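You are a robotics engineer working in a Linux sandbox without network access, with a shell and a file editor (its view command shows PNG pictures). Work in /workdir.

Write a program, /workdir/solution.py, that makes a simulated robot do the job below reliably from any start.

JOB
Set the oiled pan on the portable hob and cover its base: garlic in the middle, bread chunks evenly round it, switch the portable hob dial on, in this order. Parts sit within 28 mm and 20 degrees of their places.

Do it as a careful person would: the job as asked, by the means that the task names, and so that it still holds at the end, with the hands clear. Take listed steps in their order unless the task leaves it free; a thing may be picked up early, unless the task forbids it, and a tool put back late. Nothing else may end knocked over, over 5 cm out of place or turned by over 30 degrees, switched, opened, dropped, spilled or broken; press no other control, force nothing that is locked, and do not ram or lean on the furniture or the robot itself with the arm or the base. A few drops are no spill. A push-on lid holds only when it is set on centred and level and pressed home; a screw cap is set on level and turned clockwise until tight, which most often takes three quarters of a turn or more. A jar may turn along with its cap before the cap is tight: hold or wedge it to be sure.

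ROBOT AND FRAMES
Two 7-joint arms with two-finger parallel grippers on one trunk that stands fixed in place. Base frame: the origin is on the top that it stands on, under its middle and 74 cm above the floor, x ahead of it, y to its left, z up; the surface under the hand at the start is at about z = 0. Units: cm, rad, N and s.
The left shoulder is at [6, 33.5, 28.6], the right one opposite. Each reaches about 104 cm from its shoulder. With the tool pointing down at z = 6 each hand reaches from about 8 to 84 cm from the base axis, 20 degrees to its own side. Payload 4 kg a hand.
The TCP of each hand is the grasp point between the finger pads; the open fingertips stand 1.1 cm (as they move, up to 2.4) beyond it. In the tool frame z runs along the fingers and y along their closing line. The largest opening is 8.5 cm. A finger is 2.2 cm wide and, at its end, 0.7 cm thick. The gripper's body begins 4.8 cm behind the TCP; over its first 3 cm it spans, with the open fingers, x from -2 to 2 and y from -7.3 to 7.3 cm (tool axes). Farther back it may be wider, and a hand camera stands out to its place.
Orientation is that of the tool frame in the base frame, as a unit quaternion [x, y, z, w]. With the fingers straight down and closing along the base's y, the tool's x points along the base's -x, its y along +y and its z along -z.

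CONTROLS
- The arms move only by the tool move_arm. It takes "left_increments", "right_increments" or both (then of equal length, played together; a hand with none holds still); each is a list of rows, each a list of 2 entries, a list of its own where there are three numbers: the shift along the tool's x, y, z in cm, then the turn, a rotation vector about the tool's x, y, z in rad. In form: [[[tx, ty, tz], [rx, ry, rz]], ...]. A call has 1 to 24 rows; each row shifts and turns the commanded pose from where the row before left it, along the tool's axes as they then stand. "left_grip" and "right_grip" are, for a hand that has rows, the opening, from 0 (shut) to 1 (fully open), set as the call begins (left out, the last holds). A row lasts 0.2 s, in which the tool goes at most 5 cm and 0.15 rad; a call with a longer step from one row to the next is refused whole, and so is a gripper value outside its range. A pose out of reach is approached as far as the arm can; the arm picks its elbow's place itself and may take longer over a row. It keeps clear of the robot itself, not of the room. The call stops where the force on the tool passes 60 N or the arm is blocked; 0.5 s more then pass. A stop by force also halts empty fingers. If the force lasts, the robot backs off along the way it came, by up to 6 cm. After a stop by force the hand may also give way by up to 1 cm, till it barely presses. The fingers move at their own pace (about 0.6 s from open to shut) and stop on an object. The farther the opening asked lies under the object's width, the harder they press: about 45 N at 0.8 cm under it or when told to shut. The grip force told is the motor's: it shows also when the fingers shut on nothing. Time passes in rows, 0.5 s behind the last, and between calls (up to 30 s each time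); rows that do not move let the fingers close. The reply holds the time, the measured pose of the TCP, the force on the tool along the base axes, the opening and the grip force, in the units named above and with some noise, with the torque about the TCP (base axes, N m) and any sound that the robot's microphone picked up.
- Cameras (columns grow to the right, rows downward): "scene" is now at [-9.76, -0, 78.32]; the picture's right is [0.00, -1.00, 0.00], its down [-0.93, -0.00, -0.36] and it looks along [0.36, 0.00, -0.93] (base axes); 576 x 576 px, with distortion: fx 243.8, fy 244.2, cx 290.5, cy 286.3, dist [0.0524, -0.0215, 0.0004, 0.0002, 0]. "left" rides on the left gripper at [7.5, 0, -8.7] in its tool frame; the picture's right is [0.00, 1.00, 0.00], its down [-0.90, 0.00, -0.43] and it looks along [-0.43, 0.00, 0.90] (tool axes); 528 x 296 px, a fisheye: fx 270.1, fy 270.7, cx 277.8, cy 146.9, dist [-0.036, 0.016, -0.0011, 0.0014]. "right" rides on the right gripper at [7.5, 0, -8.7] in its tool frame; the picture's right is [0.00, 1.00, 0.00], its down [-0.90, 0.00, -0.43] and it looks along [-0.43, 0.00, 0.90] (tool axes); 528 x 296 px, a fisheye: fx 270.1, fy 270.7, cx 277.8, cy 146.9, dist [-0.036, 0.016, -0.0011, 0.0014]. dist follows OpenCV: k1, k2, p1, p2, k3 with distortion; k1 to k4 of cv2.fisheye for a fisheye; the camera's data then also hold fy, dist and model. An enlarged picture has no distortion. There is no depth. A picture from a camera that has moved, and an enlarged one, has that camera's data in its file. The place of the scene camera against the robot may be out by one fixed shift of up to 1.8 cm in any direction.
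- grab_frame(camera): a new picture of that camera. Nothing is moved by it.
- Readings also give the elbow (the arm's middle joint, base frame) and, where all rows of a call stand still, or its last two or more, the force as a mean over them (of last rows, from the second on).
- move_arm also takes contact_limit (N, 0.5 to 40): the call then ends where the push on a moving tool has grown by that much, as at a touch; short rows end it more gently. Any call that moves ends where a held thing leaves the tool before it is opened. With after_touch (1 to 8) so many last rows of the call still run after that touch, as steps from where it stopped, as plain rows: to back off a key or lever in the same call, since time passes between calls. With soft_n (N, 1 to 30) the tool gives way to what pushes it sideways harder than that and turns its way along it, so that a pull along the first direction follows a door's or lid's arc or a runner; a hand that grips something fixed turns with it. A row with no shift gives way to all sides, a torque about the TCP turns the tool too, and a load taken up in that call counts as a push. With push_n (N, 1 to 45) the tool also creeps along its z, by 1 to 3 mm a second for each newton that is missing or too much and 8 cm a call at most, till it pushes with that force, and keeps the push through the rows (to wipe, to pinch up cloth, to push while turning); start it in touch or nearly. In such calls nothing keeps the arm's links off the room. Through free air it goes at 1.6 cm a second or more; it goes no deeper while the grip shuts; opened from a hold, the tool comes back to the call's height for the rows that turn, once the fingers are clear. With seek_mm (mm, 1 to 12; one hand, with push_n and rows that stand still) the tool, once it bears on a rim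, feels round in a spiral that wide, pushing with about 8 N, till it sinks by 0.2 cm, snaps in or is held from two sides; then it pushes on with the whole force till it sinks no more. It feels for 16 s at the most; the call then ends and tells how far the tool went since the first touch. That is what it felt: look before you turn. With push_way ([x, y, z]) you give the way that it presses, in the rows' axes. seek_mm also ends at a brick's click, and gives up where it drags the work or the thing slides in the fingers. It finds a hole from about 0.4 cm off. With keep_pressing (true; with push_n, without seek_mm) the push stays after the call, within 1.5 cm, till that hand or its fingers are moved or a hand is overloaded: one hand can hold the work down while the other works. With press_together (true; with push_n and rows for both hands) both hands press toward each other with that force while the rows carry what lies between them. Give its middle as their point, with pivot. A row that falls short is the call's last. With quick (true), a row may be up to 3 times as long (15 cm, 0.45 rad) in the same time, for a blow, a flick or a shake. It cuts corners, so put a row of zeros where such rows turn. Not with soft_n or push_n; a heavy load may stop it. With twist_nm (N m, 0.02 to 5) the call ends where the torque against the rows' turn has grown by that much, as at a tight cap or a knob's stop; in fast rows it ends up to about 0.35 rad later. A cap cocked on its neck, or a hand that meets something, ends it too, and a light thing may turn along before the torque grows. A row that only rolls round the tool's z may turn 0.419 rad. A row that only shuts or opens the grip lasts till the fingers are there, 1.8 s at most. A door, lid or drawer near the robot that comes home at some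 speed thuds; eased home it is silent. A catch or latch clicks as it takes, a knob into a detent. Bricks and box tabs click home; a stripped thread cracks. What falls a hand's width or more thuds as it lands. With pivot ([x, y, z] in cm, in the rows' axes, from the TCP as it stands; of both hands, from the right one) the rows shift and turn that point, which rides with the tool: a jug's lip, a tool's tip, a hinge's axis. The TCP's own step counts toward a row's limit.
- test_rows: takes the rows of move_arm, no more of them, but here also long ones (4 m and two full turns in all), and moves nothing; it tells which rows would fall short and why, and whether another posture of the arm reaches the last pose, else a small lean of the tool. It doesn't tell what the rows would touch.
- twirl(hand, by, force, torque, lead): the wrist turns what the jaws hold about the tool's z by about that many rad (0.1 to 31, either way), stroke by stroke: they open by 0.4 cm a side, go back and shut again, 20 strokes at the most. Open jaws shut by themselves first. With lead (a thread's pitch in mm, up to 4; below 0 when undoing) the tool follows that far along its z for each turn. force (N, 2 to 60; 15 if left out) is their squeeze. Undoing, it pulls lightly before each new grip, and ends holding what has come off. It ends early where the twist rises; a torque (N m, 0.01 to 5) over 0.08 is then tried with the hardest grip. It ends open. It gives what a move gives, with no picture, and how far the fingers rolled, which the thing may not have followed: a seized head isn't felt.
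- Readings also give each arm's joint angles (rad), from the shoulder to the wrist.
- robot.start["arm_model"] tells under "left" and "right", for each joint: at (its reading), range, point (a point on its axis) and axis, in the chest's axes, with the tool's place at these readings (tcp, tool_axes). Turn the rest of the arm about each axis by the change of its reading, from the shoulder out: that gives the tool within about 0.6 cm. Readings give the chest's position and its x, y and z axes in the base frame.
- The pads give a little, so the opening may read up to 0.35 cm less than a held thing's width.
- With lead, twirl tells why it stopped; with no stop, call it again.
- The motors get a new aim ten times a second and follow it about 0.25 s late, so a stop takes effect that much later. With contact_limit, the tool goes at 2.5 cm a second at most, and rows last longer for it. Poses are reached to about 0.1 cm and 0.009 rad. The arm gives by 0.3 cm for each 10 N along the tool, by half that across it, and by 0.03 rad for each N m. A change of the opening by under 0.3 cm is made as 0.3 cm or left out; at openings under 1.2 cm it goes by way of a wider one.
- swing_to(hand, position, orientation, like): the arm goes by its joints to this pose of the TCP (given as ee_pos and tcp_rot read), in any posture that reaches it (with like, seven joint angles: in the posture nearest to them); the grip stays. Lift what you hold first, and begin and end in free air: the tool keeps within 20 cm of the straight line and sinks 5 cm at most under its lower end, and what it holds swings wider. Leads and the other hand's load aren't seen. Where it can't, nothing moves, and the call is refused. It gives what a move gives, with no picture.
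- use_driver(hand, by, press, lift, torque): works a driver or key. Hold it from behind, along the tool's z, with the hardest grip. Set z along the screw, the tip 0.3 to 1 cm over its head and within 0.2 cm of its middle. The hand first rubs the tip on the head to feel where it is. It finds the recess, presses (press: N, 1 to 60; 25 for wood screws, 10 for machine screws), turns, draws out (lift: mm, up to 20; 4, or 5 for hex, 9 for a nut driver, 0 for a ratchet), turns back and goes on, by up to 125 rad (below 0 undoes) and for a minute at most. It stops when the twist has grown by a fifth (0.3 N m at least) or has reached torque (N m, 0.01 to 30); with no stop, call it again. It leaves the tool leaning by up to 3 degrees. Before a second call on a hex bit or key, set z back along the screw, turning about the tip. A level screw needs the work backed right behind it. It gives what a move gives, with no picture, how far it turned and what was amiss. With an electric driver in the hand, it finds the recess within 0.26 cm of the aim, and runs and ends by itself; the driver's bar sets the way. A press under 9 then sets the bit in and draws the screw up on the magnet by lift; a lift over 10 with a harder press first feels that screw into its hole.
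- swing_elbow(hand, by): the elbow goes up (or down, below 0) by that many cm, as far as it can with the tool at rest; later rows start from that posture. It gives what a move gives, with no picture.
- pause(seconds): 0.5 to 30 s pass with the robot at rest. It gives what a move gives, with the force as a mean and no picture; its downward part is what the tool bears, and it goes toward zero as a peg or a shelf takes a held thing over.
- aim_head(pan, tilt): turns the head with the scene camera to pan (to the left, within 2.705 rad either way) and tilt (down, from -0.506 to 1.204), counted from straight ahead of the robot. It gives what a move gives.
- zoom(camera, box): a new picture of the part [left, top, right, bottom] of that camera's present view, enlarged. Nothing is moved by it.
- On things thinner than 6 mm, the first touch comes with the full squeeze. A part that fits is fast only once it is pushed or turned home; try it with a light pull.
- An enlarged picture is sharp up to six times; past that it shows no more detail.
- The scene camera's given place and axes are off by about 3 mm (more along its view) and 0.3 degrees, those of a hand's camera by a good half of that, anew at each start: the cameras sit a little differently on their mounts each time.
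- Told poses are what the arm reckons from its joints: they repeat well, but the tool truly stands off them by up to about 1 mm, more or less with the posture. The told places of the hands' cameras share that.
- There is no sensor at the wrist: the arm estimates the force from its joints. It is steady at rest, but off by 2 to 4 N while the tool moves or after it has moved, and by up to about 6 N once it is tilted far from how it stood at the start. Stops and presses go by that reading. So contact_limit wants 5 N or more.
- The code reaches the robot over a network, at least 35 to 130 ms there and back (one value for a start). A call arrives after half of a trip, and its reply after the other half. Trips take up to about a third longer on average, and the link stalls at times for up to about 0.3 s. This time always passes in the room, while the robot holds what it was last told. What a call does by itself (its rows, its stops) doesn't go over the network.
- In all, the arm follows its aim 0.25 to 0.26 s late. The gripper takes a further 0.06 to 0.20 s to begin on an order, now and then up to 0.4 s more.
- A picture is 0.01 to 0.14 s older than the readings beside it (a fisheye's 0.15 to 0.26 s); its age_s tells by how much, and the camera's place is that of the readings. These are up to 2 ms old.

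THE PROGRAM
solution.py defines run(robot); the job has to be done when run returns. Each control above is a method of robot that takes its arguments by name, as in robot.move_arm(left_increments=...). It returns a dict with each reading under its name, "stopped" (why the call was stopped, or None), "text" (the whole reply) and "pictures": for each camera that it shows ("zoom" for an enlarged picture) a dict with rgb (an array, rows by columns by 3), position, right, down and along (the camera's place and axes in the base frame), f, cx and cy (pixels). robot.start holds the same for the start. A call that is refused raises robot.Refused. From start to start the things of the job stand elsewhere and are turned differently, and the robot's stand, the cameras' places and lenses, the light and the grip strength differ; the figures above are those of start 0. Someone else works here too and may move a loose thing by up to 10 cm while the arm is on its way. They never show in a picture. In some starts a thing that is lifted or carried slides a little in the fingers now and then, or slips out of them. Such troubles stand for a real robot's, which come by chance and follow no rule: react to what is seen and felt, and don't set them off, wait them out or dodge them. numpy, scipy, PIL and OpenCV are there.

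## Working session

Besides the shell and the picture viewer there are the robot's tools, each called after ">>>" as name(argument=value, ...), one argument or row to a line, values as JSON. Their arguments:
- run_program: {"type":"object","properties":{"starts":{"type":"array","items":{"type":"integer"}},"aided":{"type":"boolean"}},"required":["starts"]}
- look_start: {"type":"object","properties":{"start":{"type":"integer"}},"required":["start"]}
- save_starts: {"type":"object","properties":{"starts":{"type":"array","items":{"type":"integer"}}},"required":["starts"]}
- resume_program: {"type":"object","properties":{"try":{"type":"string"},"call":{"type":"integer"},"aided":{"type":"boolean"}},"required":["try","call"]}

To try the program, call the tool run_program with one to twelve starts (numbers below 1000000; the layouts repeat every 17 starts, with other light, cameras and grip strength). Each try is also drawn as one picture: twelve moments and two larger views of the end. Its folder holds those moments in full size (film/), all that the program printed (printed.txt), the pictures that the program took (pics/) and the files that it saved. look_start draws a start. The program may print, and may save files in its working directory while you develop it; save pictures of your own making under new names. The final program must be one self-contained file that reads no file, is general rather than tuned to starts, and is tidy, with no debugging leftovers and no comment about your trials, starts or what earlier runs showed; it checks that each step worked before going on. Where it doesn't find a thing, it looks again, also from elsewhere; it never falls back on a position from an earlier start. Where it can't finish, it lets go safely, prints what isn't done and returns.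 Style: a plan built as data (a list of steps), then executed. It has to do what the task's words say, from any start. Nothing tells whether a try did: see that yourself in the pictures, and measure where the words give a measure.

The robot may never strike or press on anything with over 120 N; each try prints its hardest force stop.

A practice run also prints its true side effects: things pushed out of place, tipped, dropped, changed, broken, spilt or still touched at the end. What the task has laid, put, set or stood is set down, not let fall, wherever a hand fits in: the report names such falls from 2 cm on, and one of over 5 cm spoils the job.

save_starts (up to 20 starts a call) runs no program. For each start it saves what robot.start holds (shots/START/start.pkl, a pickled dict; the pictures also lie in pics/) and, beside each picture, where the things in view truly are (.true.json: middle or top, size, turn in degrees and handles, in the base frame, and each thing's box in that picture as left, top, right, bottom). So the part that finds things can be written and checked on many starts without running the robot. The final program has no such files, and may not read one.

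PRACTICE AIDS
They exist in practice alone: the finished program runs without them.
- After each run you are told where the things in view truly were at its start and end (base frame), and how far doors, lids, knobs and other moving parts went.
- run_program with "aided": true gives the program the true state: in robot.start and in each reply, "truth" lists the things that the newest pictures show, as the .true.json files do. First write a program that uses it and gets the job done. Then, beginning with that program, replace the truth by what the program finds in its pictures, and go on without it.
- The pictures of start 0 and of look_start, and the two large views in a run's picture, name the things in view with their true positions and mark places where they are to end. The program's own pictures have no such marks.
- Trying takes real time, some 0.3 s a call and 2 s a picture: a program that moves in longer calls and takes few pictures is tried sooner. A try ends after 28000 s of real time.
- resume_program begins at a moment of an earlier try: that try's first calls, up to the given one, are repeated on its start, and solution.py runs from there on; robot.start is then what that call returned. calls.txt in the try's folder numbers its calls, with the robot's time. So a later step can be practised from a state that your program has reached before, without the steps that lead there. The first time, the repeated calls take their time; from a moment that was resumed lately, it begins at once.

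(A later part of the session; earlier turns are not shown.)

```bash
cd /workdir && cat dev/p2_arm.py
```

```text
# ------------------------------------------------------------------ the arms

FULL_OPENING = 8.5
PAD_HALF_WIDTH, PAD_THICKNESS, PAD_LENGTH = 1.1, 0.75, 3.75
JOINT_RESERVES = np.array([0.3, 0.3, 0.05, 0.9, 0.1, 0.2])
OPEN_SPACE = np.array([48, 0, 0])
STILL = [[0, 0, 0], [0, 0, 0]]

# The hand as balls (x, y, z, radius): a finger, counted from its pad's face and tip, and the rest in the tool frame.
PAD = np.array([(x, y, -up, 0) for x in (-PAD_HALF_WIDTH, 0, PAD_HALF_WIDTH) for y in (0, PAD_THICKNESS)
                for up in np.linspace(0, 0.75 * PAD_LENGTH, 4)])
FINGER = np.vstack([PAD, [(0, 2.0, -6.0, 1.5)], [(side * (0.73 + 0.62 * share), 1.4 + 1.95 * share, -0.65 - 4.2 * share, 0)
                                                 for side in (-1, 0, 1) for share in np.linspace(0, 1, 7)]])
PALM = np.array([(x, side * y, z, radius) for side in (-1, 1)
                 for x, y, z, radius in [(0, 5.3, -5.5, 1.6), (0, 5.7, -7.6, 1.6), (0, 2.0, -6.8, 2.1), (5.0, 2.5, -16, 3.3)]]
                + [(0, 0, -6.8, 2.1), (-4.3, 0, -10.5, 2.7), (8.2, 0, -10, 2.7), (0, 0, -12, 4.2), (0, 0, -16, 4.2),
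                   (0, 0, -21, 4.8), (0, 0, -26, 4.8), (0, 0, -31, 5.5)])


def fingertip(opening):
    """How far the fingertips stand beyond the TCP; they swing on links."""
    return np.sqrt(5.75 ** 2 - (opening / 2 - 0.57) ** 2) - 3.3


def hand_balls(opening, gap=0.0):
    """The hand in the tool frame for one or many openings, each finger moved out by a further gap."""
    opening = np.asarray(opening, float)
    finger = FINGER + np.stack([0 * opening, opening / 2 + gap, fingertip(opening), 0 * opening], -1)[..., None, :]
    return np.concatenate([finger, finger * [1, -1, 1, 1], np.broadcast_to(PALM, (*opening.shape, *PALM.shape))], -2)


def eased(count):
    """Shares of a way, for rows that start and end gently."""
    pace = np.minimum(1, np.minimum(np.arange(count) + 1, count - np.arange(count)) / 2.5)
    return np.cumsum(pace) / pace.sum()


def line(start, goal, step=2.5, turn_step=0.12):
    far, turn = apart(start, goal)
    return [between(start, goal, share) for share in eased(int(max(far / step, turn / turn_step)) + 2)]


class Arm:
    """One arm: its reach with the elbow upright, its moves, its fingers and its camera."""

    def __init__(self, robot, side):
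        self.robot, self.side, self.reply = robot, side, robot.start
        model = robot.start["arm_model"][side]
        shoulder, elbow, wrist = (np.array(model["point"][i]) for i in (1, 3, 5))
        self.foot = np.add(robot.start["chest position"], model["point"][0])
        self.shoulder = np.array([*self.foot[:2], robot.start["chest position"][2] + shoulder[2]])
        self.upper, self.fore, self.hand = length(elbow - shoulder), length(wrist - elbow), length(model["tcp"] - wrist)
        self.sense = np.sign(model["axis"][0][2])
        self.limits = np.array(model["range"])[[0, 1, 3, 4, 5, 6], 1]
        self.lens = Picture(robot.start["pictures"][side])
        self.mount = inv(self.pose) @ pose(self.lens.eye, self.lens.axes.T)
        self.lens_shift = np.zeros(3)

    def reading(self, name):
        return np.array(self.reply[f"{self.side}_{name}"], float)

    @property
    def pose(self):
        return pose(self.reading("ee_pos"), Rotation.from_quat(self.reading("tcp_rot")).as_matrix())

    @property
    def opening(self):
        return float(self.reading("width"))

    def squeeze(self):
        """The grip force. One reading is noisy, so a faint one is taken twice more."""
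        readings = [self.reading("grasp_force")]
        while 0.1 < max(readings) < 3 and len(readings) < 3:
            self.order([STILL])
            readings.append(self.reading("grasp_force"))
        return float(np.mean(readings))

    def solid(self):
        joints = [self.pose[:3, 3], backed(self.pose, self.hand)[:3, 3], self.reading("elbow"), self.shoulder]
        return lambda points: np.min([off_segment(points, a, b) - radius
                                      for a, b, radius in zip(joints, joints[1:], (10, 6, 6))], axis=0)

    def angles(self, tools):
        """The six angles that give tool poses with the elbow upright."""
        x, y, z = np.moveaxis(backed(tools, self.hand)[..., :3, 3] - self.shoulder, -1, 0)
        bend = np.arccos(np.clip((x * x + y * y + z * z - self.upper ** 2 - self.fore ** 2) / (2 * self.upper * self.fore), -1, 1))
        lean = np.arctan2(np.hypot(x, y), z) - np.arctan2(self.fore * np.sin(bend), self.upper + self.fore * np.cos(bend))
        swing = np.arctan2(y, x)
        rest = spin(1, -lean - bend) @ spin(2, -swing) @ tools
        return np.stack([swing, lean, bend, np.arctan2(rest[..., 1, 2], rest[..., 0, 2]), tilt_of(rest),
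                         np.arctan2(-rest[..., 2, 1], rest[..., 2, 0])], -1)

    def tool_at(self, angles):
        swing, lean, bend, twist, nod, roll = np.moveaxis(angles, -1, 0)
        wrist = pose(self.shoulder) @ spin(2, swing) @ spin(1, lean) @ pose(self.upper * UP) @ spin(1, bend) @ pose(self.fore * UP)
        return wrist @ spin(2, twist) @ spin(1, nod) @ spin(2, roll + np.pi) @ pose(self.hand * UP)

    def reaches(self, paths, reserve=1.0):
        """Whether the arm can pass through each path, a row of poses that lie close together."""
        angles = self.angles(np.asarray(paths))
        return ((np.abs(angles) < self.limits - reserve * JOINT_RESERVES).all((-1, -2))
                & (angles[..., [2, 4]] > 0.3 * reserve).all((-1, -2)) & (np.abs(np.diff(angles, axis=-2)) < 2).all((-1, -2)))

    def arc(self, start, goal, bulge=0.0, step=3.5):
        """Poses from start to goal with all joints turning evenly, so that none runs into its stop; it may bulge into open space."""
        first, last = self.angles(start), self.angles(goal)
        inward = (OPEN_SPACE - (start + goal)[:3, 3] / 2) * [1, 1, 0]

        def at(shares):
            return pose(np.outer(bulge * np.sin(np.pi * shares), inward / length(inward))) @ self.tool_at(first + np.outer(shares, last - first))

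        rough = at(np.linspace(0, 1, 11))
        far, turn = 10 * np.max([apart(a, b) for a, b in zip(rough, rough[1:])], axis=0)
        return [*at(eased(int(max(far / step, turn / 0.135)) + 3)[:-1]), goal]

    def route(self, goal, solids, balls, margin=2.5):
        """A path to a pose that strays no more than it must to keep the balls clear; only near its ends may it be tight."""
        start = self.pose
        ends = np.array([start, goal])
        gaps = clearance(solids, carry_balls(ends, balls))
        heights = 0, 3, 7, 12, 20, 28
        for up, down, bulge in sorted(product(heights, heights, (0, 4, 9, 15)), key=sum) if gaps[1] > 0 else ():
            first, last = raised(start, up), raised(goal, down)
            path = np.array((line(start, first) if up else []) + self.arc(first, last, bulge) + (line(last, goal) if down else []))
            aways = length(path[:, None, :3, 3] - ends[:, :3, 3])
            if (self.reaches(path, 0.4) and
                    (clearance(solids, carry_balls(path, balls)) >= np.minimum(margin, (gaps - 0.3 + 0.2 * aways).min(1))).all()):
                return list(path)
        raise Trouble(f"the {self.side} arm has no free way")

    def order(self, rows, **options):
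        self.reply = self.robot.move_arm(**{f"{self.side}_increments": rows}, **options)

    def follow(self, path, slack=0.6, **options):
        """Move through the poses and come to rest on the last. A stop counts as arriving if it is within the slack."""
        steps = [inv(a) @ b for a, b in zip([self.pose] + path, path)]
        rows = [[step[:3, 3].tolist(), Rotation.from_matrix(step[:3, :3]).as_rotvec().tolist()] for step in steps] + [STILL]
        for first in range(0, len(rows), 24):
            self.order(rows[first:first + 24], **options)
            if self.reply["stopped"]:
                break
        far, turn = apart(self.pose, path[-1])
        if max(far, 7 * turn) > slack:
            raise Trouble(f"the {self.side} arm ended {far:.1f} cm and {turn:.2f} rad short ({self.reply['stopped']})")

    def slide(self, goal, step=2.5, **options):
        self.follow(line(self.pose, goal, step), **options)

    def swing(self, goal):
        """Go to a pose in free air by the joints, ending with the elbow upright."""
        swing, lean, bend, twist, nod, roll = self.angles(goal)
        like = [self.sense * swing, lean, 0, bend, -self.sense * twist, nod, -self.sense * roll]
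        self.reply = self.robot.swing_to(hand=self.side, position=goal[:3, 3].tolist(), like=[float(q) for q in like],
                                         orientation=Rotation.from_matrix(goal[:3, :3]).as_quat().tolist())

    def lift_elbow(self):
        """Bring the elbow upright again where it has drifted aside."""
        if abs(self.reading("joint angles")[2]) > 0.5:
            self.reply = self.robot.swing_elbow(hand=self.side, by=30)

    def grip(self, opening):
        """Set the fingers and wait until they have come to rest."""
        order = {f"{self.side}_grip": float(np.clip(opening / FULL_OPENING, 0, 1))}
        self.order([STILL] * 3, **order)
        for _ in range(5):
            before = self.opening
            if abs(before - opening) < 0.1:
                break
            self.order([STILL] * 2, **order if abs(before - opening) > 0.4 else {})
            if abs(self.opening - before) < 0.05 and not self.reply["stopped"]:
                break

    def close_gently(self, width, force):
        """Close on a soft thing of about this width until it presses back with the force; tells whether it does.

        The fingers make no short moves, so each short step begins by opening them."""
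        for opening in width - 0.15 * np.arange(1, 10):
            if self.opening < opening + 0.4:
                self.grip(opening + 0.55)
            self.grip(opening)
            if self.squeeze() > force:
                return True
        return False

    def taken(self, data):
        picture = Picture(data)
        picture.eye += self.pose[:3, :3] @ self.lens_shift
        return picture

    def look(self):
        return self.taken(self.robot.grab_frame(camera=self.side)["pictures"][self.side])

    def zoom(self, box):
        return self.taken(self.robot.zoom(camera=self.side, box=[int(round(edge)) for edge in box])["pictures"]["zoom"])

    def pixel_of(self, point):
        """Where a point given in the tool frame shows in this hand's camera."""
        return self.lens.pixels((inv(self.mount) @ [*point, 1])[:3] @ self.lens.axes + self.lens.eye)

    def look_wide(self):
        """The part of the view that lies above the open fingers."""
        picture = self.look()
        picture.rgb = picture.rgb[:int(self.pixel_of([PAD_HALF_WIDTH, 0, fingertip(FULL_OPENING)])[1]) - 8]
        return picture

    def look_sharp(self):
        """The middle of the wide view, enlarged."""
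        middle, bottom = self.pixel_of([PAD_HALF_WIDTH, 0, fingertip(FULL_OPENING)])
        return self.zoom([middle - 0.47 * self.lens.focal[0], 0, middle + 0.47 * self.lens.focal[0], bottom - 8])

    def look_closely(self, point, radius):
        """An enlarged picture of what lies within a radius of a point."""
        local = (inv(self.pose) @ [*point, 1])[:3]
        half, size = self.lens.focal[0] * radius / length(local - self.mount[:3, 3]), np.array(self.lens.rgb.shape[1::-1])
        middle = np.clip(self.pixel_of(local), half, size - half)
        return self.zoom([*np.maximum(middle - half, 0), *np.minimum(middle + half, size)])

    def aimed_at(self, point, distance, yaw=0.0, pitch=0.25):
        """The tool pose whose camera has the point at a distance, in the part of its view above the fingers."""
        tool = downward((0, 0, 0), yaw, pitch)
        camera = tool @ self.mount @ spin(0, 0.2) @ pose(distance * UP)
        return pose(point - camera[:3, 3]) @ tool
```

```bash
cd /workdir && cut -c1-220 dev/p3_shapes.py; cat dev/p4_fit.py dev/p5_scene.py
```

```text
# A bread chunk in its own frame: the corners of its hull, and the rims of its crust and of its cut underside.
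CHUNK_HULL = np.array([
    [-2.34, 0.62, -1.5], [2.11, -1.42, -1.49], [1.29, -1.9, -1.48], [-1.82, -1, -1.44], [1.28, 1.39, -1.38],
    [2.33, -1, -1.24], [2.23, -1.46, -1.21], [-0.06, 1.74, -1.18], [-2.29, -0.7, -0.87], [-1.47, -1.74, -0.86],
    [0.93, 1.77, -0.53], [-2.19, 0.48, -0.5], [-0.06, -1.9, 0.04], [1.79, 0.98, 0.15], [-1.76, -1.25, 0.33],
    [2.35, -0.9, 0.71], [0.79, -1.53, 0.77], [1.56, 0.58, 0.92], [-0.88, 1.72, 1.02], [1.83, -0.74, 1.15],
    [-1.14, -1.08, 1.17], [-0.51, -1.31, 1.19], [-0.37, 1.61, 1.22], [-0.89, 1.69, 1.5]])
CHUNK_CRUST = np.array([
    [-1.07, 1.62, 1.14], [-0.15, 1.62, 0.89], [1.58, 0.99, 0.54], [1.77, 0.09, 0.8], [2.15, -0.78, 0.59],
    [1.16, -1.11, 0.89], [0.17, -1.28, 1.16], [-0.08, -1.04, 1.21], [-0.87, -0.81, 1.33]])
CHUNK_CUT = np.array([
    [-2.23, 0.68, -1.5], [-0.57, -0.99, -1.5], [0.18, -1.3, -1.5], [0.31, -0.6, -1.5], [0.02, 0.43, -1.5],
    [-0.57, 1.15, -1.5]])

# The garlic clove as oval sections (x, y, z, half width, half height) from root to tip, and its flat underside.
CLOVE_SECTIONS = np.array([
    [-1.65, 0.27, 0.02, 0.36, 0.23], [-1.46, 0.21, -0.14, 0.66, 0.62], [-0.86, 0.07, -0.16, 0.99, 1.01],
    [-0.01, 0.01, -0.13, 1.13, 1], [0.63, 0.05, -0.14, 0.98, 0.93], [1.3, 0.19, -0.12, 0.53, 0.47],
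    [1.7, 0.31, -0.12, 0.09, 0.05]])
CLOVE_FLAT = -0.85

# How bread looks. Each row is a unit that weighs the eight traits of a pixel, adds a bias and, where the sum is
# positive, votes for crumb, crust and cut face.
BREAD_NET = np.array([
    [6.2, 10.83, 0.37, -7.35, 1.17, -1.46, -0.99, -1.09, -4.99, -0.09, 1.65, -2.02],
    [6.41, 4.97, -1.12, -5.92, -1.91, -2.49, 4.5, 0.28, -0.71, 0.71, -1.44, 0.79],
    [-20.05, -1.41, -2.81, -3.17, -2.46, -2.16, -2.2, -0.83, 1.78, -1.96, 0.08, -2.63],
    [7.97, -1.53, -0.04, 18.67, -2.53, 0.76, -6.08, -2.7, -2.11, -1.7, -1.52, -0.68],
    [0.79, -6.13, 1.24, 7.29, -4.95, 3.13, 1.29, -0.24, 4.54, 0.76, -1.28, -1.06],
    [-2.11, 0.92, -0.1, -2.94, 7.8, 2.46, -10.12, 0.64, 0.87, 0.16, -2.01, 0.99],
    [-6.67, 14.26, 3.67, 0.28, 5.99, 0.26, -8.25, 0.93, -4.18, -1.98, 2.06, -1.54],
    [-5.5, 9.36, 0.2, -16.64, -1.26, -1.59, 3.52, 0.27, 1.17, -0.05, -2.36, -1.07],
    [0.16, 8.26, 2.67, -8.01, 5.78, 0.87, -1.94, -0.8, -0.87, -0.21, 1.83, 0.94],
    [-16.23, -17, -0.26, 7.52, -2.85, 1.09, -0.45, -2.88, 3.72, -1.22, 1.75, -3.46],
    [-0.27, 4.98, -1.74, -4.35, -3.95, -0.03, 6.19, -16.34, -0.44, -1.9, -2.32, -0.64],
    [10, -3.9, 0.94, -3.63, -2.94, 0.79, -6.71, 1.95, 1.69, 0.05, -0.93, 1.29],
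    [-2.21, -7.63, -3.76, 5.31, 9.32, 1.45, 0.72, 2.38, -1.57, 1.47, 2, -0.29],
    [-1.05, 6.98, 0.96, -3.27, 9.32, 0.86, 8.73, -9.4, -2.08, -2.65, 1.22, 0.57],
    [5.8, 1.3, -0.84, 13.89, -9.5, 0.98, -1.25, 2.03, -0.14, -1.23, -0.7, -2.34],
    [-5.14, 11.88, 3.37, -9.59, 16.31, 0.99, 0.27, 1.7, 0.19, 2.05, 1.64, 1.34]])


# ------------------------------------------------------------------ fitting shapes to pictures

def blurred(image, width):
    return cv2.GaussianBlur(image, (0, 0), width)


def tones(rgb, white=0.0):
    """Redness, yellowness and brightness on a log scale, counted from those of the table."""
    red, green, blue = np.moveaxis(np.log(rgb.astype(np.float32) + 8), -1, 0)
    return np.stack([red - green, green - blue, green], -1) - np.float32(white)


def slopes(image):
    return cv2.Sobel(image, -1, 1, 0) / 8, cv2.Sobel(image, -1, 0, 1) / 8


def traits(rgb, white):
    """For each pixel its tones, near and wide, and how rough the picture is in its smoothest direction."""
    tone = tones(rgb, white)
    across, down = slopes(np.sqrt(rgb[..., 1].astype(np.float32)))
    rough = []
    for width in (1.0, 2.5):
        a, b, c = (blurred(product, width) for product in (across * across, down * down, across * down))
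        rough.append(np.log((a + b) / 2 - np.hypot((a - b) / 2, c) + 1e-3) / 8 + 0.5)
    return np.dstack([blurred(tone, 0.6), blurred(tone, 2.5), *rough])


def bread_shares(rgb, white):
    """For each pixel the chances that it shows background, crumb, crust or the cut underside of a chunk."""
    hidden = np.maximum(traits(rgb, white) @ BREAD_NET[:, :8].T + BREAD_NET[:, 8], 0)
    odds = np.exp(np.clip(hidden @ BREAD_NET[:, 9:], -30, 30))
    odds = np.dstack([np.ones_like(odds[..., 0]), odds])
    return odds / odds.sum(-1, keepdims=True)


def outline(pixels):
    """The convex outlines of many sets of pixels."""
    ways = heading(np.arange(32) * np.pi / 16)[:, :2]
    return np.take_along_axis(pixels, np.argmax(ways @ np.swapaxes(pixels, 1, 2), axis=2)[..., None], axis=1)


def along_edges(image, polygons):
    """The image's mean on each edge of many polygons, and the edges."""
    edges = np.roll(polygons, -1, 1) - polygons
    at = (polygons[:, :, None] + edges[:, :, None] * [[1 / 6], [1 / 2], [5 / 6]]).astype(np.float32)
    values = cv2.remap(image, at.reshape(len(at), -1, 2), None, cv2.INTER_LINEAR, borderMode=cv2.BORDER_REPLICATE)
    return values.reshape(*at.shape[:3], *image.shape[2:]).mean(2), edges


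def row_sums(image):
    """Running sums along the rows, by which an image is summed over a polygon from its edges alone."""
    image = image.astype(np.float32)
    image[[0, -1]] = image[:, [0, -1]] = 0
    return np.cumsum(image, axis=1) - image / 2


def enclosed(sums, polygons):
    """An image's sum within each polygon, and the polygon's area; both are negative for one seen from behind."""
    values, edges = along_edges(sums, polygons)
    return (values * edges[..., 1]).sum(1), ((polygons[..., 0] + edges[..., 0] / 2) * edges[..., 1]).sum(1)


def peaks(image, spacing, least, count):
    """The pixels (column, row) of an image's highest summits."""
    tops = (image > least) & (image == cv2.dilate(image, np.ones((2 * int(spacing) + 1,) * 2)))
    return np.argwhere(tops)[np.argsort(-image[tops])[:count], ::-1]


def jittered(frames, steps):
    """Each frame shifted and turned about its own origin by each of its steps."""
    turns = Rotation.from_rotvec(steps[..., 3:].reshape(-1, 3)).as_matrix().reshape(*steps.shape[:2], 3, 3)
    result = np.repeat(frames[:, None], steps.shape[1], axis=1)
    result[..., :3, :3] = turns @ result[..., :3, :3]
    result[..., :3, 3] += steps[..., :3]
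    return result


def polished(score, frames, spread, rounds=14):
    """The frames moved uphill on a score by a narrowing random search, with their scores."""
    random = np.random.default_rng(0)
    for narrow in 0.82 ** np.arange(rounds):
        steps = random.normal(size=(len(frames), 48, 6)) * narrow * np.array(spread)
        ranks = np.argsort(-score(jittered(frames, steps).reshape(-1, 4, 4)).reshape(len(frames), -1))
        frames = jittered(frames, np.take_along_axis(steps, ranks[:, :6, None], 1).mean(1, keepdims=True))[:, 0]
    return frames, score(frames)


def edge_field(rgb):
    """For each pixel the doubled direction of the edge through it; faint and stark edges count nearly alike."""
    across, down = slopes(blurred(np.sqrt(rgb.astype(np.float32)), 0.8))
    energy = (across ** 2 + down ** 2).sum(-1)
    field = np.dstack([(down ** 2 - across ** 2).sum(-1), -2 * (across * down).sum(-1)])
    return blurred(field / (0.4 * energy + 0.8 * blurred(energy, 3) + 0.01)[..., None], 1.5) * 1.4


def unlike_garlic(rgb, white):
    """How much each pixel is too colourful, too dark or too rough to be garlic."""
    red, yellow, bright, *_, rough, _ = np.moveaxis(traits(rgb, white), -1, 0)
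    return np.clip(np.max([abs(red) / 0.1 - 1.5, abs(yellow) / 0.15 - 2, -2 * bright - 3.4, 6 * rough], axis=0), 0, 1)


def edge_support(field, polygons):
    """The share of each polygon's rim that runs along edges."""
    values, edges = along_edges(field, polygons)
    x, y, size = edges[..., 0], edges[..., 1], length(edges) + 1e-9
    return ((values[..., 0] * (x * x - y * y) + values[..., 1] * 2 * x * y) / size).sum(1) / size.sum(1)


# ------------------------------------------------------------------ finding the hob, the pan, the board and the leaflet

def match(pictures, feature, pattern, size, middle, reach, step, yaws=(0.0,)):
    """The level pose near a point at which a feature is most where a pattern is +1 and least where it is -1."""
    ticks, span = (step * np.arange(-count, count + 1) for count in (round(size / step), round(reach / step) + round(size / step)))
    grid = middle + lattice(span, span)
    seen = [picture.shows(grid) for picture in pictures]
    layers = [feature(picture.sample(picture.rgb, grid)) * mask for picture, mask in zip(pictures, seen)]
    field = (np.sum(layers, axis=0) / np.maximum(np.sum(seen, axis=0), 1)).astype(np.float32)
    best = None, -np.inf
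    for yaw in yaws:
        signs = pattern(*np.moveaxis(carry(spin(2, -yaw), lattice(ticks, ticks)), -1, 0)[:2])
        kernel = (signs > 0) / (signs > 0).sum() - (signs < 0) / (signs < 0).sum()
        _, score, _, (across, down) = cv2.minMaxLoc(cv2.matchTemplate(field, kernel.astype(np.float32), cv2.TM_CCORR))
        if score > best[1]:
            best = upright(grid[down + len(ticks) // 2, across + len(ticks) // 2], yaw), score
    return best


def rim_of(value, inner, edge, outer):
    return 1.0 * ((inner <= value) & (value < edge)) - ((edge <= value) & (value < outer))


def ramp(value, low, high):
    return np.clip((value - np.float32(low)) / (high - low), 0, 1)


def table_tone(pictures):
    """The tones of the bare table, which is the brightest large thing in view."""
    grid = lattice(np.arange(12, 48, 0.5), np.arange(-45, 45, 0.5))
    tone = np.vstack([tones(picture.sample(picture.rgb, grid))[picture.shows(grid)] for picture in pictures])
    return np.median(tone[tone[:, 2] > np.percentile(tone[:, 2], 70)], axis=0)


def find_hob(pictures):
    """The frame in the middle of the hob's white ring, turned so that the dial is where it belongs."""
    def thin_line(rgb):
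        return ramp(cv2.morphologyEx(tones(rgb)[..., 2], cv2.MORPH_TOPHAT, np.ones((5, 5))), 0.1, 0.6)

    ring, clear = match(pictures, thin_line, lambda x, y: rim_of(abs(np.hypot(x, y) - RING_RADIUS), 0, 0.25, 0.8),
                        10, np.array([35, 0, HOB_TOP]), 35, 0.2)
    hob, bright = match(pictures, lambda rgb: ramp(rgb[..., 1], 50, 110),
                        lambda x, y: rim_of(np.hypot(x - DIAL[0], y - DIAL[1]), 0, DIAL_RADIUS, 2.6),
                        19, ring[:3, 3] + DIAL[2] * UP, 0, 0.2, turns(240))
    return raised(hob, -DIAL[2]) if clear > 0.2 and bright > 0.3 else None


def find_dial(picture, near):
    """The frame on the dial's top, with x along its red pointer."""
    top, bright = match([picture], lambda rgb: ramp(rgb[..., 1], 45, 80),
                        lambda x, y: rim_of(np.hypot(x, y), 0.7 * DIAL_RADIUS, DIAL_RADIUS, 1.25 * DIAL_RADIUS),
                        2.2, near, 1.5, 0.03)
    dial, red = match([picture], lambda rgb: ramp(tones(rgb)[..., 0], 0.15, 0.5),
                      lambda x, y: rim_of(abs(y), 0, 0.12, 0.5) * (abs(x - 0.9) < 0.4), 1.5, top[:3, 3], 0, 0.03, turns(180))
    return dial if bright > 0.3 and red > 0.15 else None


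def find_oil(pictures, white, near, reach):
    """The middle of the oil in a pan that stands near a point, and how well it is seen."""
    def olive(rgb):
        tone = tones(rgb, white)
        return ramp(tone[..., 1] - 1.5 * abs(tone[..., 0]), 0.1, 0.25)

    return match(pictures, olive, lambda x, y: rim_of(np.hypot(x, y), OIL_RADIUS - 1.2, OIL_RADIUS, OIL_RADIUS + 1.2),
                 10, near + PAN_FLOOR * UP, reach, max(0.08, reach / 150))


def find_pan(pictures, white, near, reach):
    """The frame under the middle of the pan's base, with x along its handle."""
    oil, oily = find_oil(pictures, white, near, reach)
    pan, dark = match(pictures, lambda rgb: 1 - ramp(rgb[..., 1], 45, 80),
                      lambda x, y: rim_of(abs(y), 0, 1.0, 2.4) * (abs(x - 19) < 4),
                      24, oil[:3, 3] + (HANDLE[:, 2].mean() - PAN_FLOOR) * UP, 0, 0.25, turns(180))
    return raised(pan, near[2] - pan[2, 3]) if oily > 0.3 and dark > 0.25 else None


def find_board(pictures, white):
    """The frame on the middle of the board's top."""
    def search(near, reach, step, yaws):
        return match(pictures, lambda rgb: ramp(tones(rgb, white)[..., 0], 0.1, 0.3),
                     lambda x, y: rim_of(np.maximum(abs(x), abs(y)), BOARD_HALF - 2, BOARD_HALF, BOARD_HALF + 2),
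                     20, near, reach, step, yaws)

    board, _ = search(np.array([35, -15, BOARD_TOP]), 40, 0.5, turns(72)[:18])
    board, brown = search(board[:3, 3], 1.2, 0.15, yaw_of(board) + np.linspace(-0.06, 0.06, 13))
    return board if brown > 0.35 else None


def find_leaflet(pictures):
    """The frame at the middle of the leaflet's foot, z up its face: the sloping plane on which the pictures agree."""
    face = np.roll(lattice(np.arange(-70, 50, 0.25), np.arange(0.5, 9, 0.25)), 1, axis=-1)
    window = np.ones(int(8 * LEAFLET_HALF))
    best = None, 0.0
    for ahead in np.arange(38, 68, 0.4):
        for yaw in np.linspace(-0.12, 0.12, 9):
            frame = upright((ahead, -25, 0), yaw) @ spin(1, LEAFLET_LEAN) @ pose((0, 25, 0))
            points = carry(frame, face)
            layers = [tones(picture.sample(picture.rgb, points))[..., 2] for picture in pictures]
            layers = np.array([np.tanh(6 * (layer - blurred(layer, 2.5))) * picture.shows(points, 3)
                               for layer, picture in zip(layers, pictures)])
            agree = np.convolve((layers.sum(0) ** 2 - (layers ** 2).sum(0)).mean(0), window / len(window), "same")
            if agree.max() > best[1]:
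                best = frame @ pose((0, face[0, agree.argmax(), 1], 0)), agree.max()
    return best[0] if best[1] > 0.2 else None
```

```bash
cd /workdir && cat dev/p6_parts.py dev/p7_room.py
```

```text
# ------------------------------------------------------------------ the two kinds of part

FINEST_PIXEL = 0.05
PART_GIVE = 0.25


class Kind:
    """A kind of part: its hull, and the grips that hold it."""

    def __init__(self, corners):
        self.corners, self.planes = corners, ConvexHull(corners).equations
        self.stand, self.radius = -corners[:, 2].min(), length(corners).max()
        shallow = [(grip, width, cost + 1.5) for grip, width, cost in self.grips_on(np.maximum(corners, [-9, -9, -0.5]))
                   if grip[2, 2] < -0.7 and self.stand > 1]
        self.grips, self.widths, self.costs = map(np.array, zip(*self.grips_on(corners), *shallow))

    def grips_on(self, corners):
        """Tool poses in the part's frame whose pads meet opposite corners, with their widths and drawbacks."""
        for yaw, roll in product(turns(24), np.radians(np.arange(-75, 91, 15))):
            axes = spin(2, yaw) @ spin(0, roll)
            local = corners @ axes[:3, :3]
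            weights = np.exp(np.outer([-1, 1], local[:, 1]) / 0.12)
            touches = weights @ local / weights.sum(1, keepdims=True)
            touches[:, 1] = local[:, 1].min(), local[:, 1].max()
            width, middle = np.ptp(local[:, 1]), touches.mean(0)
            skew = length(np.diff(touches[:, ::2], axis=0)[0]) / width
            if skew > self.most_skew:
                continue
            for pitch, depth, aside in product(turns(24), (0.35, 0.6, 0.9, 1.3), (-0.45, 0, 0.45)):
                grip = axes @ pose(middle) @ spin(1, pitch) @ pose((aside, 0, depth - fingertip(width - 0.3)))
                cost = 4 * skew + 0.4 * length(middle) + 1.2 * max(0.9 - depth, 0) + 0.6 * abs(aside)
                yield grip, width, cost + 4 * max(width / self.radius - 1.5, 0)

    def solid(self, frame):
        planes = self.planes @ inv(frame)

        def distance(points):
            result = length(points - frame[:3, 3]) - self.radius
            close = result < 1.5
            result[close] = np.maximum(result[close], (points[close] @ planes[:, :3].T + planes[:, 3]).max(-1))
            return result + PART_GIVE
        return distance


class Chunk(Kind):
    """Bread is known by its crumb and crust, pixel by pixel."""
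    name, steepest, convincing, clearly_better = "bread chunk", np.pi / 2, 0.65, 1.06
    most_skew, squeeze = 0.42, 0.95

    def __init__(self):
        super().__init__(CHUNK_HULL)

    def evidence(self, rgb, white, visible):
        other, crumb, crust, cut = np.moveaxis(bread_shares(rgb, white), -1, 0) * visible
        return [row_sums(gain) for gain in (visible, crumb + cut / 2 - other, crust - crumb - cut / 2, (cut - crumb) / 2)]

    def agreement(self, evidence, project, pixel):
        """How much of the picture each pose explains, and how much it could explain at best."""
        rim = outline(project(self.corners))
        most, total = (enclosed(sums, rim)[0] for sums in evidence[:2])
        for sums, face in zip(evidence[2:], (CHUNK_CRUST, CHUNK_CUT)):
            gain, area = enclosed(sums, project(face))
            total += gain * (area > 0)
        return total * pixel ** 2 / 14, most * pixel ** 2 / 14

    def likely_pixels(self, rgb, white, pixel):
        return peaks(blurred(1 - bread_shares(rgb, white)[..., 0], 1.0 / pixel), 1.4 / pixel, 0.35, 14)


class Clove(Kind):
    """Garlic is as pale as the table, so it is known by its outline."""
    name, steepest, convincing, clearly_better = "garlic clove", 0.6, 0.55, 1.22
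    most_skew, squeeze = 0.7, 2.5

    def __init__(self):
        super().__init__(np.array([[x, y + wide * np.cos(turn), max(z + high * np.sin(turn), CLOVE_FLAT)]
                                   for x, y, z, wide, high in CLOVE_SECTIONS for turn in turns(12)]))

    def evidence(self, rgb, white, visible):
        return row_sums(visible), row_sums(unlike_garlic(rgb, white) * visible), edge_field(rgb) * visible[..., None]

    def agreement(self, evidence, project, pixel):
        """How much of the picture each pose explains, and how much it could explain at best."""
        rim = outline(project(self.corners))
        (seen, area), (unlike, _) = (enclosed(sums, rim) for sums in evidence[:2])
        return edge_support(evidence[2], rim) - unlike / area, seen / area

    def likely_pixels(self, rgb, white, pixel):
        field, half = edge_field(rgb), int(2 / pixel)
        best = np.zeros(rgb.shape[:2], np.float32)
        for yaw in turns(36):
            rim = outline(carry(spin(2, yaw), self.corners)[None, :, :2] * [1, -1] / pixel)[0]
            edges = np.roll(rim, -1, 0) - rim
            doubled = 2 * np.arctan2(edges[:, 1], edges[:, 0])
            kernel = np.zeros((2 * half + 1, 2 * half + 1, 2), np.float32)
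            np.add.at(kernel, tuple(np.rint(rim + edges / 2 + half).astype(int).T[::-1]),
                      heading(doubled)[:, :2] * length(edges)[:, None] / length(edges).sum())
            best = np.maximum(best, sum(cv2.filter2D(field[..., i], -1, kernel[..., i]) for i in range(2)))
        return peaks(best - blurred(unlike_garlic(rgb, white), 0.5 / pixel), 1.5 / pixel, 0.25, 3)


class Sight:
    """What one picture tells about the pose of a part near a point. Pixels on the covers tell nothing."""

    def __init__(self, kind, picture, white, near, covers=()):
        self.kind, self.picture = kind, picture.around(near, kind.radius + 2.5, FINEST_PIXEL)
        self.pixel = length(near - picture.eye) / self.picture.focal[0]
        visible = np.ones(self.picture.rgb.shape[:2], np.uint8)
        for cover in covers:
            shown = cover[(cover - picture.eye) @ picture.axes[2] > 3]
            if len(shown) > 2:
                cv2.fillConvexPoly(visible, cv2.convexHull(self.picture.pixels(shown).astype(np.int32)), 0)
        self.evidence = kind.evidence(self.picture.rgb, white, visible.astype(np.float32))

    def agreement(self, frames):
        return self.kind.agreement(self.evidence, lambda points: self.picture.pixels(carry(frames, points)), self.pixel)


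def explained(sights, frames):
    return np.mean([sight.agreement(frames)[0] for sight in sights], axis=0)


def quality(sights, frame):
    """The share of what is in view of a part that looks as it should at this pose."""
    total, most = np.sum([sight.agreement(frame[None]) for sight in sights], axis=0)[:, 0]
    return total / max(most, 0.4 * len(sights))


def fit_part(kind, sights, near, levels):
    """The pose of a part near a point: standing on one of the levels, unless another pose is clearly better."""
    random, count = np.random.default_rng(0), 3000
    angles = random.uniform(-1, 1, (2, count, 3)) * np.array([[[np.pi, 0, 0]], [[np.pi, kind.steepest, np.pi]]])
    frames = np.tile(np.eye(4), (2, count, 1, 1))
    frames[..., :3, :3] = Rotation.from_euler("ZYX", angles.reshape(-1, 3)).as_matrix().reshape(2, count, 3, 3)
    frames[..., :3, 3] = near + random.normal(0, 0.35, (2, count, 3))
    frames[0, :, 2, 3] = kind.stand + random.choice(levels, count)
    best = []
    for seeds, keep, spread in zip(frames, (6, 16), ([0.2, 0.2, 0.05, 0, 0, 0.15], [0.22] * 6)):
        seeds = np.concatenate([seeds[np.argsort(-explained(sights, seeds))[:keep]], *[[frame] for frame, _ in best]])
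        tried, scores = polished(lambda batch: explained(sights, batch), seeds, spread)
        best.append((tried[scores.argmax()], scores.max()))
    (standing, standing_score), (free, free_score) = best
    return free if free_score > standing_score * kind.clearly_better and free[2, 2] < np.cos(0.12) else standing


def refit_part(sights, frame, spread):
    """A known pose, corrected by no more than the pictures call for."""
    def score(frames):
        shift, turn = length(frames[:, :3, 3] - frame[:3, 3]), 3 - np.einsum("nij,ij->n", frames[:, :3, :3], frame[:3, :3])
        return explained(sights, frames) - 0.03 * shift - 0.08 * np.sqrt(np.abs(turn))

    tried, scores = polished(score, np.array([frame] * 6), spread)
    return tried[scores.argmax()]


# ------------------------------------------------------------------ the room, and ways to move things in it

APPROACH, LIFT = 8.0, 5.0
FINGER_GAPS = {0.7: 0.0, 0.35: 0.8}
RELEASE_GAP = 0.15
SURFACE_TRUST = 0.15
PAN_BALLS = np.array([(*(radius * heading(turn))[:2], z, size) for turn in turns(24)
                      for radius, z, size in ((OIL_RADIUS, 0.4, 0.4), (RIM_RADIUS, RIM_HEIGHT, 0.1))]
                     + [(*point, HANDLE_RADIUS) for point in np.linspace(*HANDLE, 7)])


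@dataclass(eq=False)
class Part:
    kind: Kind
    frame: np.ndarray


@dataclass(eq=False)
class Move:
    """How a part is gripped (the tool's pose in its frame, the width, the fingers' gap) and where it is put."""
    part: Part
    grip: np.ndarray
    width: float
    gap: float
    goal: np.ndarray
    cost: float


def pan_solid(frame):
    back = inv(frame)

    def distance(points):
        local = carry(back, points)
        section = np.stack([length(local[..., :2]), local[..., 2]], -1)
        wall = off_segment(section, (OIL_RADIUS + 0.2, PAN_FLOOR), (RIM_RADIUS - 0.15, RIM_HEIGHT)) - 0.15
        base = beyond(section - (OIL_RADIUS, PAN_FLOOR - SURFACE_TRUST))
        return np.min([wall, base, off_segment(local, *HANDLE) - HANDLE_RADIUS], axis=0)
    return distance


class Room:
    """Where things stand, as far as they have been seen."""

    def __init__(self, arms):
        self.arms, self.parts = arms, []
        self.hob = self.pan = self.board = self.leaflet = None
        self.left_edge = None

    def note_pan(self, frame):
        """The room is taken to be bare no farther to the left than the pan or the left arm have been seen to reach."""
        self.pan = frame
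        reach = carry(frame, PAN_BALLS[:, :3])[:, 1].max() + 4
        self.left_edge = max(self.left_edge or self.arms[0].shoulder[1] + 18, reach)

    def solids(self, arm, without=None, carried=()):
        """All that this arm must keep off."""
        found = [lambda points: points[..., 2] + SURFACE_TRUST, column(np.zeros(3), 6, 10), column(np.zeros(3), 4, 90)]
        found += [column(other.foot, 6, other.shoulder[2] + 6) for other in self.arms]
        found += [other.solid() for other in self.arms if other is not arm]
        if self.hob is not None:
            found += [block(self.hob, *HOB_CORNERS), column(self.dial, DIAL_RADIUS, self.dial[2])]
        if self.board is not None:
            found.append(block(self.board, (-BOARD_HALF, -BOARD_HALF, -BOARD_TOP), (BOARD_HALF, BOARD_HALF, -SURFACE_TRUST)))
        if self.leaflet is not None:
            found.append(block(self.leaflet, (-0.2, -LEAFLET_HALF - 2.5, -3), (8, LEAFLET_HALF + 2.5, LEAFLET_LENGTH)))
        if self.pan is not None:
            found.append(lambda points: self.left_edge - points[..., 1])
            found += [pan_solid(self.pan)] if without is not self.pan else []
        return found + [part.kind.solid(part.frame) for part in self.parts if part is not without and part not in carried]

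    @property
    def dial(self):
        return carry(self.hob, DIAL[None])[0]

    def in_pan(self, point):
        return self.pan is not None and length(point[:2] - self.pan[:2, 3]) < RIM_RADIUS

    def levels_at(self, point, margin=1.0, pan=True):
        """The heights of the surfaces on which something at this point may stand."""
        if pan and self.in_pan(point):
            return [self.pan[2, 3] + PAN_FLOOR]
        tops = [(self.hob, *HOB_CORNERS)]
        tops += [(self.board, (-BOARD_HALF, -BOARD_HALF), (BOARD_HALF, BOARD_HALF))] if self.board is not None else []
        offs = [block(frame, (*low[:2], -99), (*high[:2], 99))(point[None])[0] for frame, low, high in tops]
        return [top[0][2, 3] for top, off in zip(tops, offs) if off < margin] + ([0.0] if min(offs) > -margin else [])

    def could_hold(self, point):
        """Whether a part could lie here: not far above a surface, and not on the dial or in the leaflet's print."""
        in_print = self.leaflet is not None and block(self.leaflet, (-0.5, -LEAFLET_HALF - 2, -9), (40, LEAFLET_HALF + 2, 40))(point[None])[0] < 0
        in_robot = min(length((point - foot)[:2]) for foot in (np.zeros(3), *(arm.foot for arm in self.arms))) < 6
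        return (not in_print and not in_robot and length(point - self.dial) > 2.5
                and any(0 < point[2] - level < 4.5 for level in self.levels_at(point, 2.5)))

    def places_under(self, picture, pixel, height):
        """The points at a height above some surface that a pixel may show."""
        levels = {0.0, BOARD_TOP, HOB_TOP} | ({self.pan[2, 3] + PAN_FLOOR} if self.pan is not None else set())
        points = [picture.ground(pixel, level + height) for level in sorted(levels)]
        return [point for point, level in zip(points, sorted(levels)) if level in self.levels_at(point) and self.could_hold(point)]

    def covers(self, point):
        """The outlines of things that can hide a part at this point, or be taken for a piece of it."""
        (x0, y0, _), (x1, y1, _) = HOB_CORNERS
        found = [carry(part.frame, part.kind.corners) for part in self.parts if 2.4 < length(part.frame[:3, 3] - point) < 7.5]
        if point[2] < HOB_TOP:
            found.append(carry(self.hob, lattice(np.linspace(x0, x1, 9), np.linspace(y0, y1, 9)).reshape(-1, 3)))
        if self.pan is not None and not self.in_pan(point):
            found.append(carry(self.pan, RIM_RADIUS * heading(turns(24)) + RIM_HEIGHT * UP))
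        return found

    def free_spot(self, arm, part):
        """A level place with room round it, where the arm is at ease."""
        points = lattice(np.arange(20, 56, 1.5), np.arange(-45, 0, 1.5)).reshape(-1, 3)
        levels = [self.levels_at(point, 4.0) for point in points]
        points = np.array([point + level[0] * UP for point, level in zip(points, levels) if level in ([0.0], [BOARD_TOP])])
        balls = np.array([(*(radius * heading(turn))[:2], 2.5, 0) for turn in turns(12) for radius in (0, 3, 6, 9, 12)])
        gaps = np.array([clearance(self.solids(arm, part), carry_balls(pose(points), ball[None])) for ball in balls])
        crowding = (np.maximum(1 - gaps, 0).T / (2 + length(balls[:, :2])) ** 2).sum(1)
        return points[np.argmin(100 * crowding + 0.2 * abs(length(points - arm.shoulder * [1, 1, 0]) - 36))]

    def next_view(self, arm, part, distance, pictures):
        """A tool pose near the present one from which a part is in plain sight, and from another side than before."""
        point, solids = part.frame[:3, 3], self.solids(arm, part)
        tools = np.array([arm.aimed_at(point, distance, yaw, pitch)
                          for yaw in turns(18) for pitch in (0.25, -0.05, -0.35, -0.65, 0.55, 0.8)])
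        ways = ((tools @ arm.mount)[:, :3, 3] - point) / distance
        lines = np.pad(point + ways[:, None] * np.arange(2.5, 20, 1.0)[:, None], [(0, 0), (0, 0), (0, 1)])
        costs = (2 * np.maximum(2.0 - clearance(solids, lines), 0) + np.arccos(np.minimum(ways[:, 2], 1))
                 + 0.15 * np.abs(arm.angles(tools) - arm.angles(arm.pose)).sum(1))
        for picture in pictures:
            costs += 6 * np.maximum(0.55 - length(ways - (picture.eye - point) / distance), 0)
        usable = arm.reaches(tools[:, None]) & (clearance(solids, carry_balls(tools, hand_balls(arm.opening))) > 2)
        if not usable.any():
            raise Trouble(f"the camera cannot get near a {part.kind.name}")
        return tools[usable][costs[usable].argmin()]

    def access(self, arm, part, tools, widths, gap, least=0.15):
        """How cramped the hand is at each tool pose and on its ways to and from it; infinite where it cannot be."""
        solids, balls = self.solids(arm, part), hand_balls(widths, gap)
        ways = np.stack([backed(tools, APPROACH), backed(tools, 4), backed(tools, 2), tools,
                         raised(tools, 2), raised(tools, LIFT)], 1)
        room = np.where(arm.reaches(ways), 1.0, -1.0)
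        for way in (3, 2, 4, 1, 5, 0):
            able = room > least
            room[able] = np.minimum(room[able], clearance(solids, carry_balls(ways[able, way], balls[able])))
        return np.where(room > least, 6 * np.maximum(0.65 - room, 0) ** 2 + np.maximum(0.65 - room, 0), np.inf)

    def best_move(self, arm, part, rests, spots, limit):
        """The least awkward move under a cost limit, or None. Each grip puts the part at its rest on one of the spots."""
        kind = part.kind
        picks, puts = part.frame @ kind.grips, rests @ kind.grips
        slants = np.pi - np.array([tilt_of(picks), tilt_of(puts)])
        costs = kind.costs + 1.2 * (slants ** 2).sum(0) + lean_cost(rests)
        order = np.array([i for i in np.argsort(costs) if costs[i] < limit and slants[:, i].max() < 1.35], int)
        best = None
        for batch, (gap, dearer) in product(np.array_split(order, len(order) // 300 + 1), FINGER_GAPS.items()):
            batch = batch[costs[batch] + dearer < limit]
            picked = costs[batch] + dearer + self.access(arm, part, picks[batch], kind.widths[batch], gap)
            for spot in spots:
                batch, picked = batch[picked < limit], picked[picked < limit] + 0.1
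                total = picked + self.access(arm, part, spot @ puts[batch], kind.widths[batch], RELEASE_GAP)
                if len(total) and total.min() < limit:
                    i, limit = batch[total.argmin()], total.min()
                    best = Move(part, kind.grips[i], kind.widths[i], gap, spot @ rests[i], limit)
        return best

    def move_to(self, arm, part, goal, limit=5.0):
        """A move that sets the part level on its goal, or just beside it where the neighbours crowd that."""
        spots = goal @ pose([(0, 0, 0), (0, 0.25, 0), (0, -0.25, 0), (-0.5, 0, 0), (0, 0.6, 0), (0, -0.6, 0)])
        corners = np.pad(part.kind.corners, [(0, 0), (0, 1)])
        free = clearance(self.solids(arm, part), carry_balls(raised(spots, 0.4), corners)) > PART_GIVE
        return self.best_move(arm, part, np.tile(np.eye(4), (len(part.kind.grips), 1, 1)), spots[free], limit)

    def choose(self, arm, parts, goal, crowded):
        """The part to take to a goal next. Those that a plain upright grip suits are saved for the crowded places."""
        def awkwardness(part):
            grips, widths = part.kind.grips, part.kind.widths
            plain = (tilt_of(grips) > np.pi - 0.1) & (abs(grips[:, 1, 1]) > 0.99)
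            return min(self.access(arm, part, part.frame @ grips[plain], widths[plain], max(FINGER_GAPS)).min(), 9) + 9 * tilt_of(part.frame)

        parts = sorted(parts, key=awkwardness)
        for part in parts if crowded else parts[::-1]:
            if len(parts) == 1 or self.move_to(arm, part, goal, 3.5):
                return part
        return next((part for part in parts if self.move_aside(arm, part, goal)), parts[0])

    def spots_before(self, arm, part, goal):
        """Frames on a free spot, first those from which the wrist need hardly turn to take the part on to its goal."""
        spot = self.free_spot(arm, part)
        swings = [np.arctan2(*(point - arm.shoulder)[1::-1]) for point in (spot, goal[:3, 3])]
        return upright(spot, yaw_of(goal) + swings[0] - swings[1] + np.radians([0, 45, -45, 90, -90, 135, -135, 180]))

    def move_aside(self, arm, part, goal):
        """A move to a free spot that leaves the part as near upright as one grip can."""
        rests = most_upright(part.kind, part.kind.grips, part.kind.widths)
        return self.best_move(arm, part, rests, self.spots_before(arm, part, goal), 30)

    def pan_move(self, arm, goal):
        """A grip on the pan's rim, and a path that takes the pan to its goal, turning it as far as one grip can."""
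        solids, hand = self.solids(arm, self.pan), hand_balls(0.4, 1.3)
        around = self.solids(arm, self.pan, [part for part in self.parts if self.in_pan(part.frame[:3, 3])])
        height, turn = max(goal[2, 3], self.pan[2, 3]) + 2.6, wrapped(yaw_of(goal) - yaw_of(self.pan))
        lifted = raised(self.pan, height - self.pan[2, 3])
        ways = [turn, turn - np.sign(turn) * 2 * np.pi, 0.7 * turn, 0.4 * turn, 0, -0.4 * turn]
        sides = sorted(turns(24)[2:-1], key=lambda side: abs(abs(wrapped(side)) - 0.7))
        for way, side, flip, lateness in product(ways, sides, (0, np.pi), (1, 2.5, 0.4)):
            grip = (spin(2, side) @ pose((RIM_RADIUS - 0.1, 0, RIM_HEIGHT)) @ spin(1, WALL_LEAN)
                    @ downward((0, 0, -0.8), np.pi / 2 + flip))
            shares = eased(int(max(apart(self.pan, goal)[0] / 1.6, abs(way) / 0.06)) + 4)
            places = lifted[:3, 3] + np.outer(shares, goal[:3, 3] - lifted[:3, 3]) * [1, 1, 0]
            level = upright(places, yaw_of(self.pan) + way * np.interp(shares, [0, lateness / (1 + lateness), 1], [0, 1 / (1 + lateness), 1]))
            end = raised(level[-1], goal[2, 3] - height)
            tools = np.array([backed(self.pan @ grip, APPROACH), self.pan @ grip, lifted @ grip, *(level @ grip),
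                              end @ grip, backed(end @ grip, APPROACH)])
            if (arm.reaches(tools) and clearance(solids, carry_balls(tools[:2], hand)).min() > 0.4
                    and clearance(around, carry_balls(tools, hand)).min() > 0.4
                    and clearance(around, carry_balls(np.array([*level, raised(end, 0.5)]), PAN_BALLS)).min() > 0.4):
                return grip, line(self.pan, lifted, 1.2) + list(level)
        raise Trouble("no grip on the pan's rim can take it to the hob")


def lean_cost(rests):
    """The drawback of letting go of a part that leans: from far enough over it may not right itself."""
    return 3 * tilt_of(rests) + 2 * ramp(tilt_of(rests), 0.3, 0.7)


def most_upright(kind, grips, widths):
    """For each grip, the part's pose on the plane z = 0 that leans least while the hand stays off that plane."""
    axes = np.cross(grips[:, :3, 2], -UP) + [1e-6, 0, 0]
    rests, open_ = np.tile(spin(0, np.pi), (len(grips), 1, 1)), np.arange(len(grips))
    for lean in np.radians(np.arange(0, 120, 8)):
        frames = pose(np.zeros((len(open_), 3)), Rotation.from_rotvec(lean * axes[open_] / length(axes[open_])[:, None]).as_matrix())
        frames = raised(frames, -(frames[:, 2, :3] @ kind.corners.T).min(1))
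        rows, balls = (frames @ grips[open_])[:, 2], hand_balls(widths[open_], RELEASE_GAP)
        heights = (balls[..., :3] @ rows[:, :3, None])[..., 0] + rows[:, 3:] - 1.25 * balls[..., 3]
        fits = heights.min(1) > 0.1
        rests[open_[fits]], open_ = frames[fits], open_[~fits]
        if not len(open_):
            break
    return rests
```

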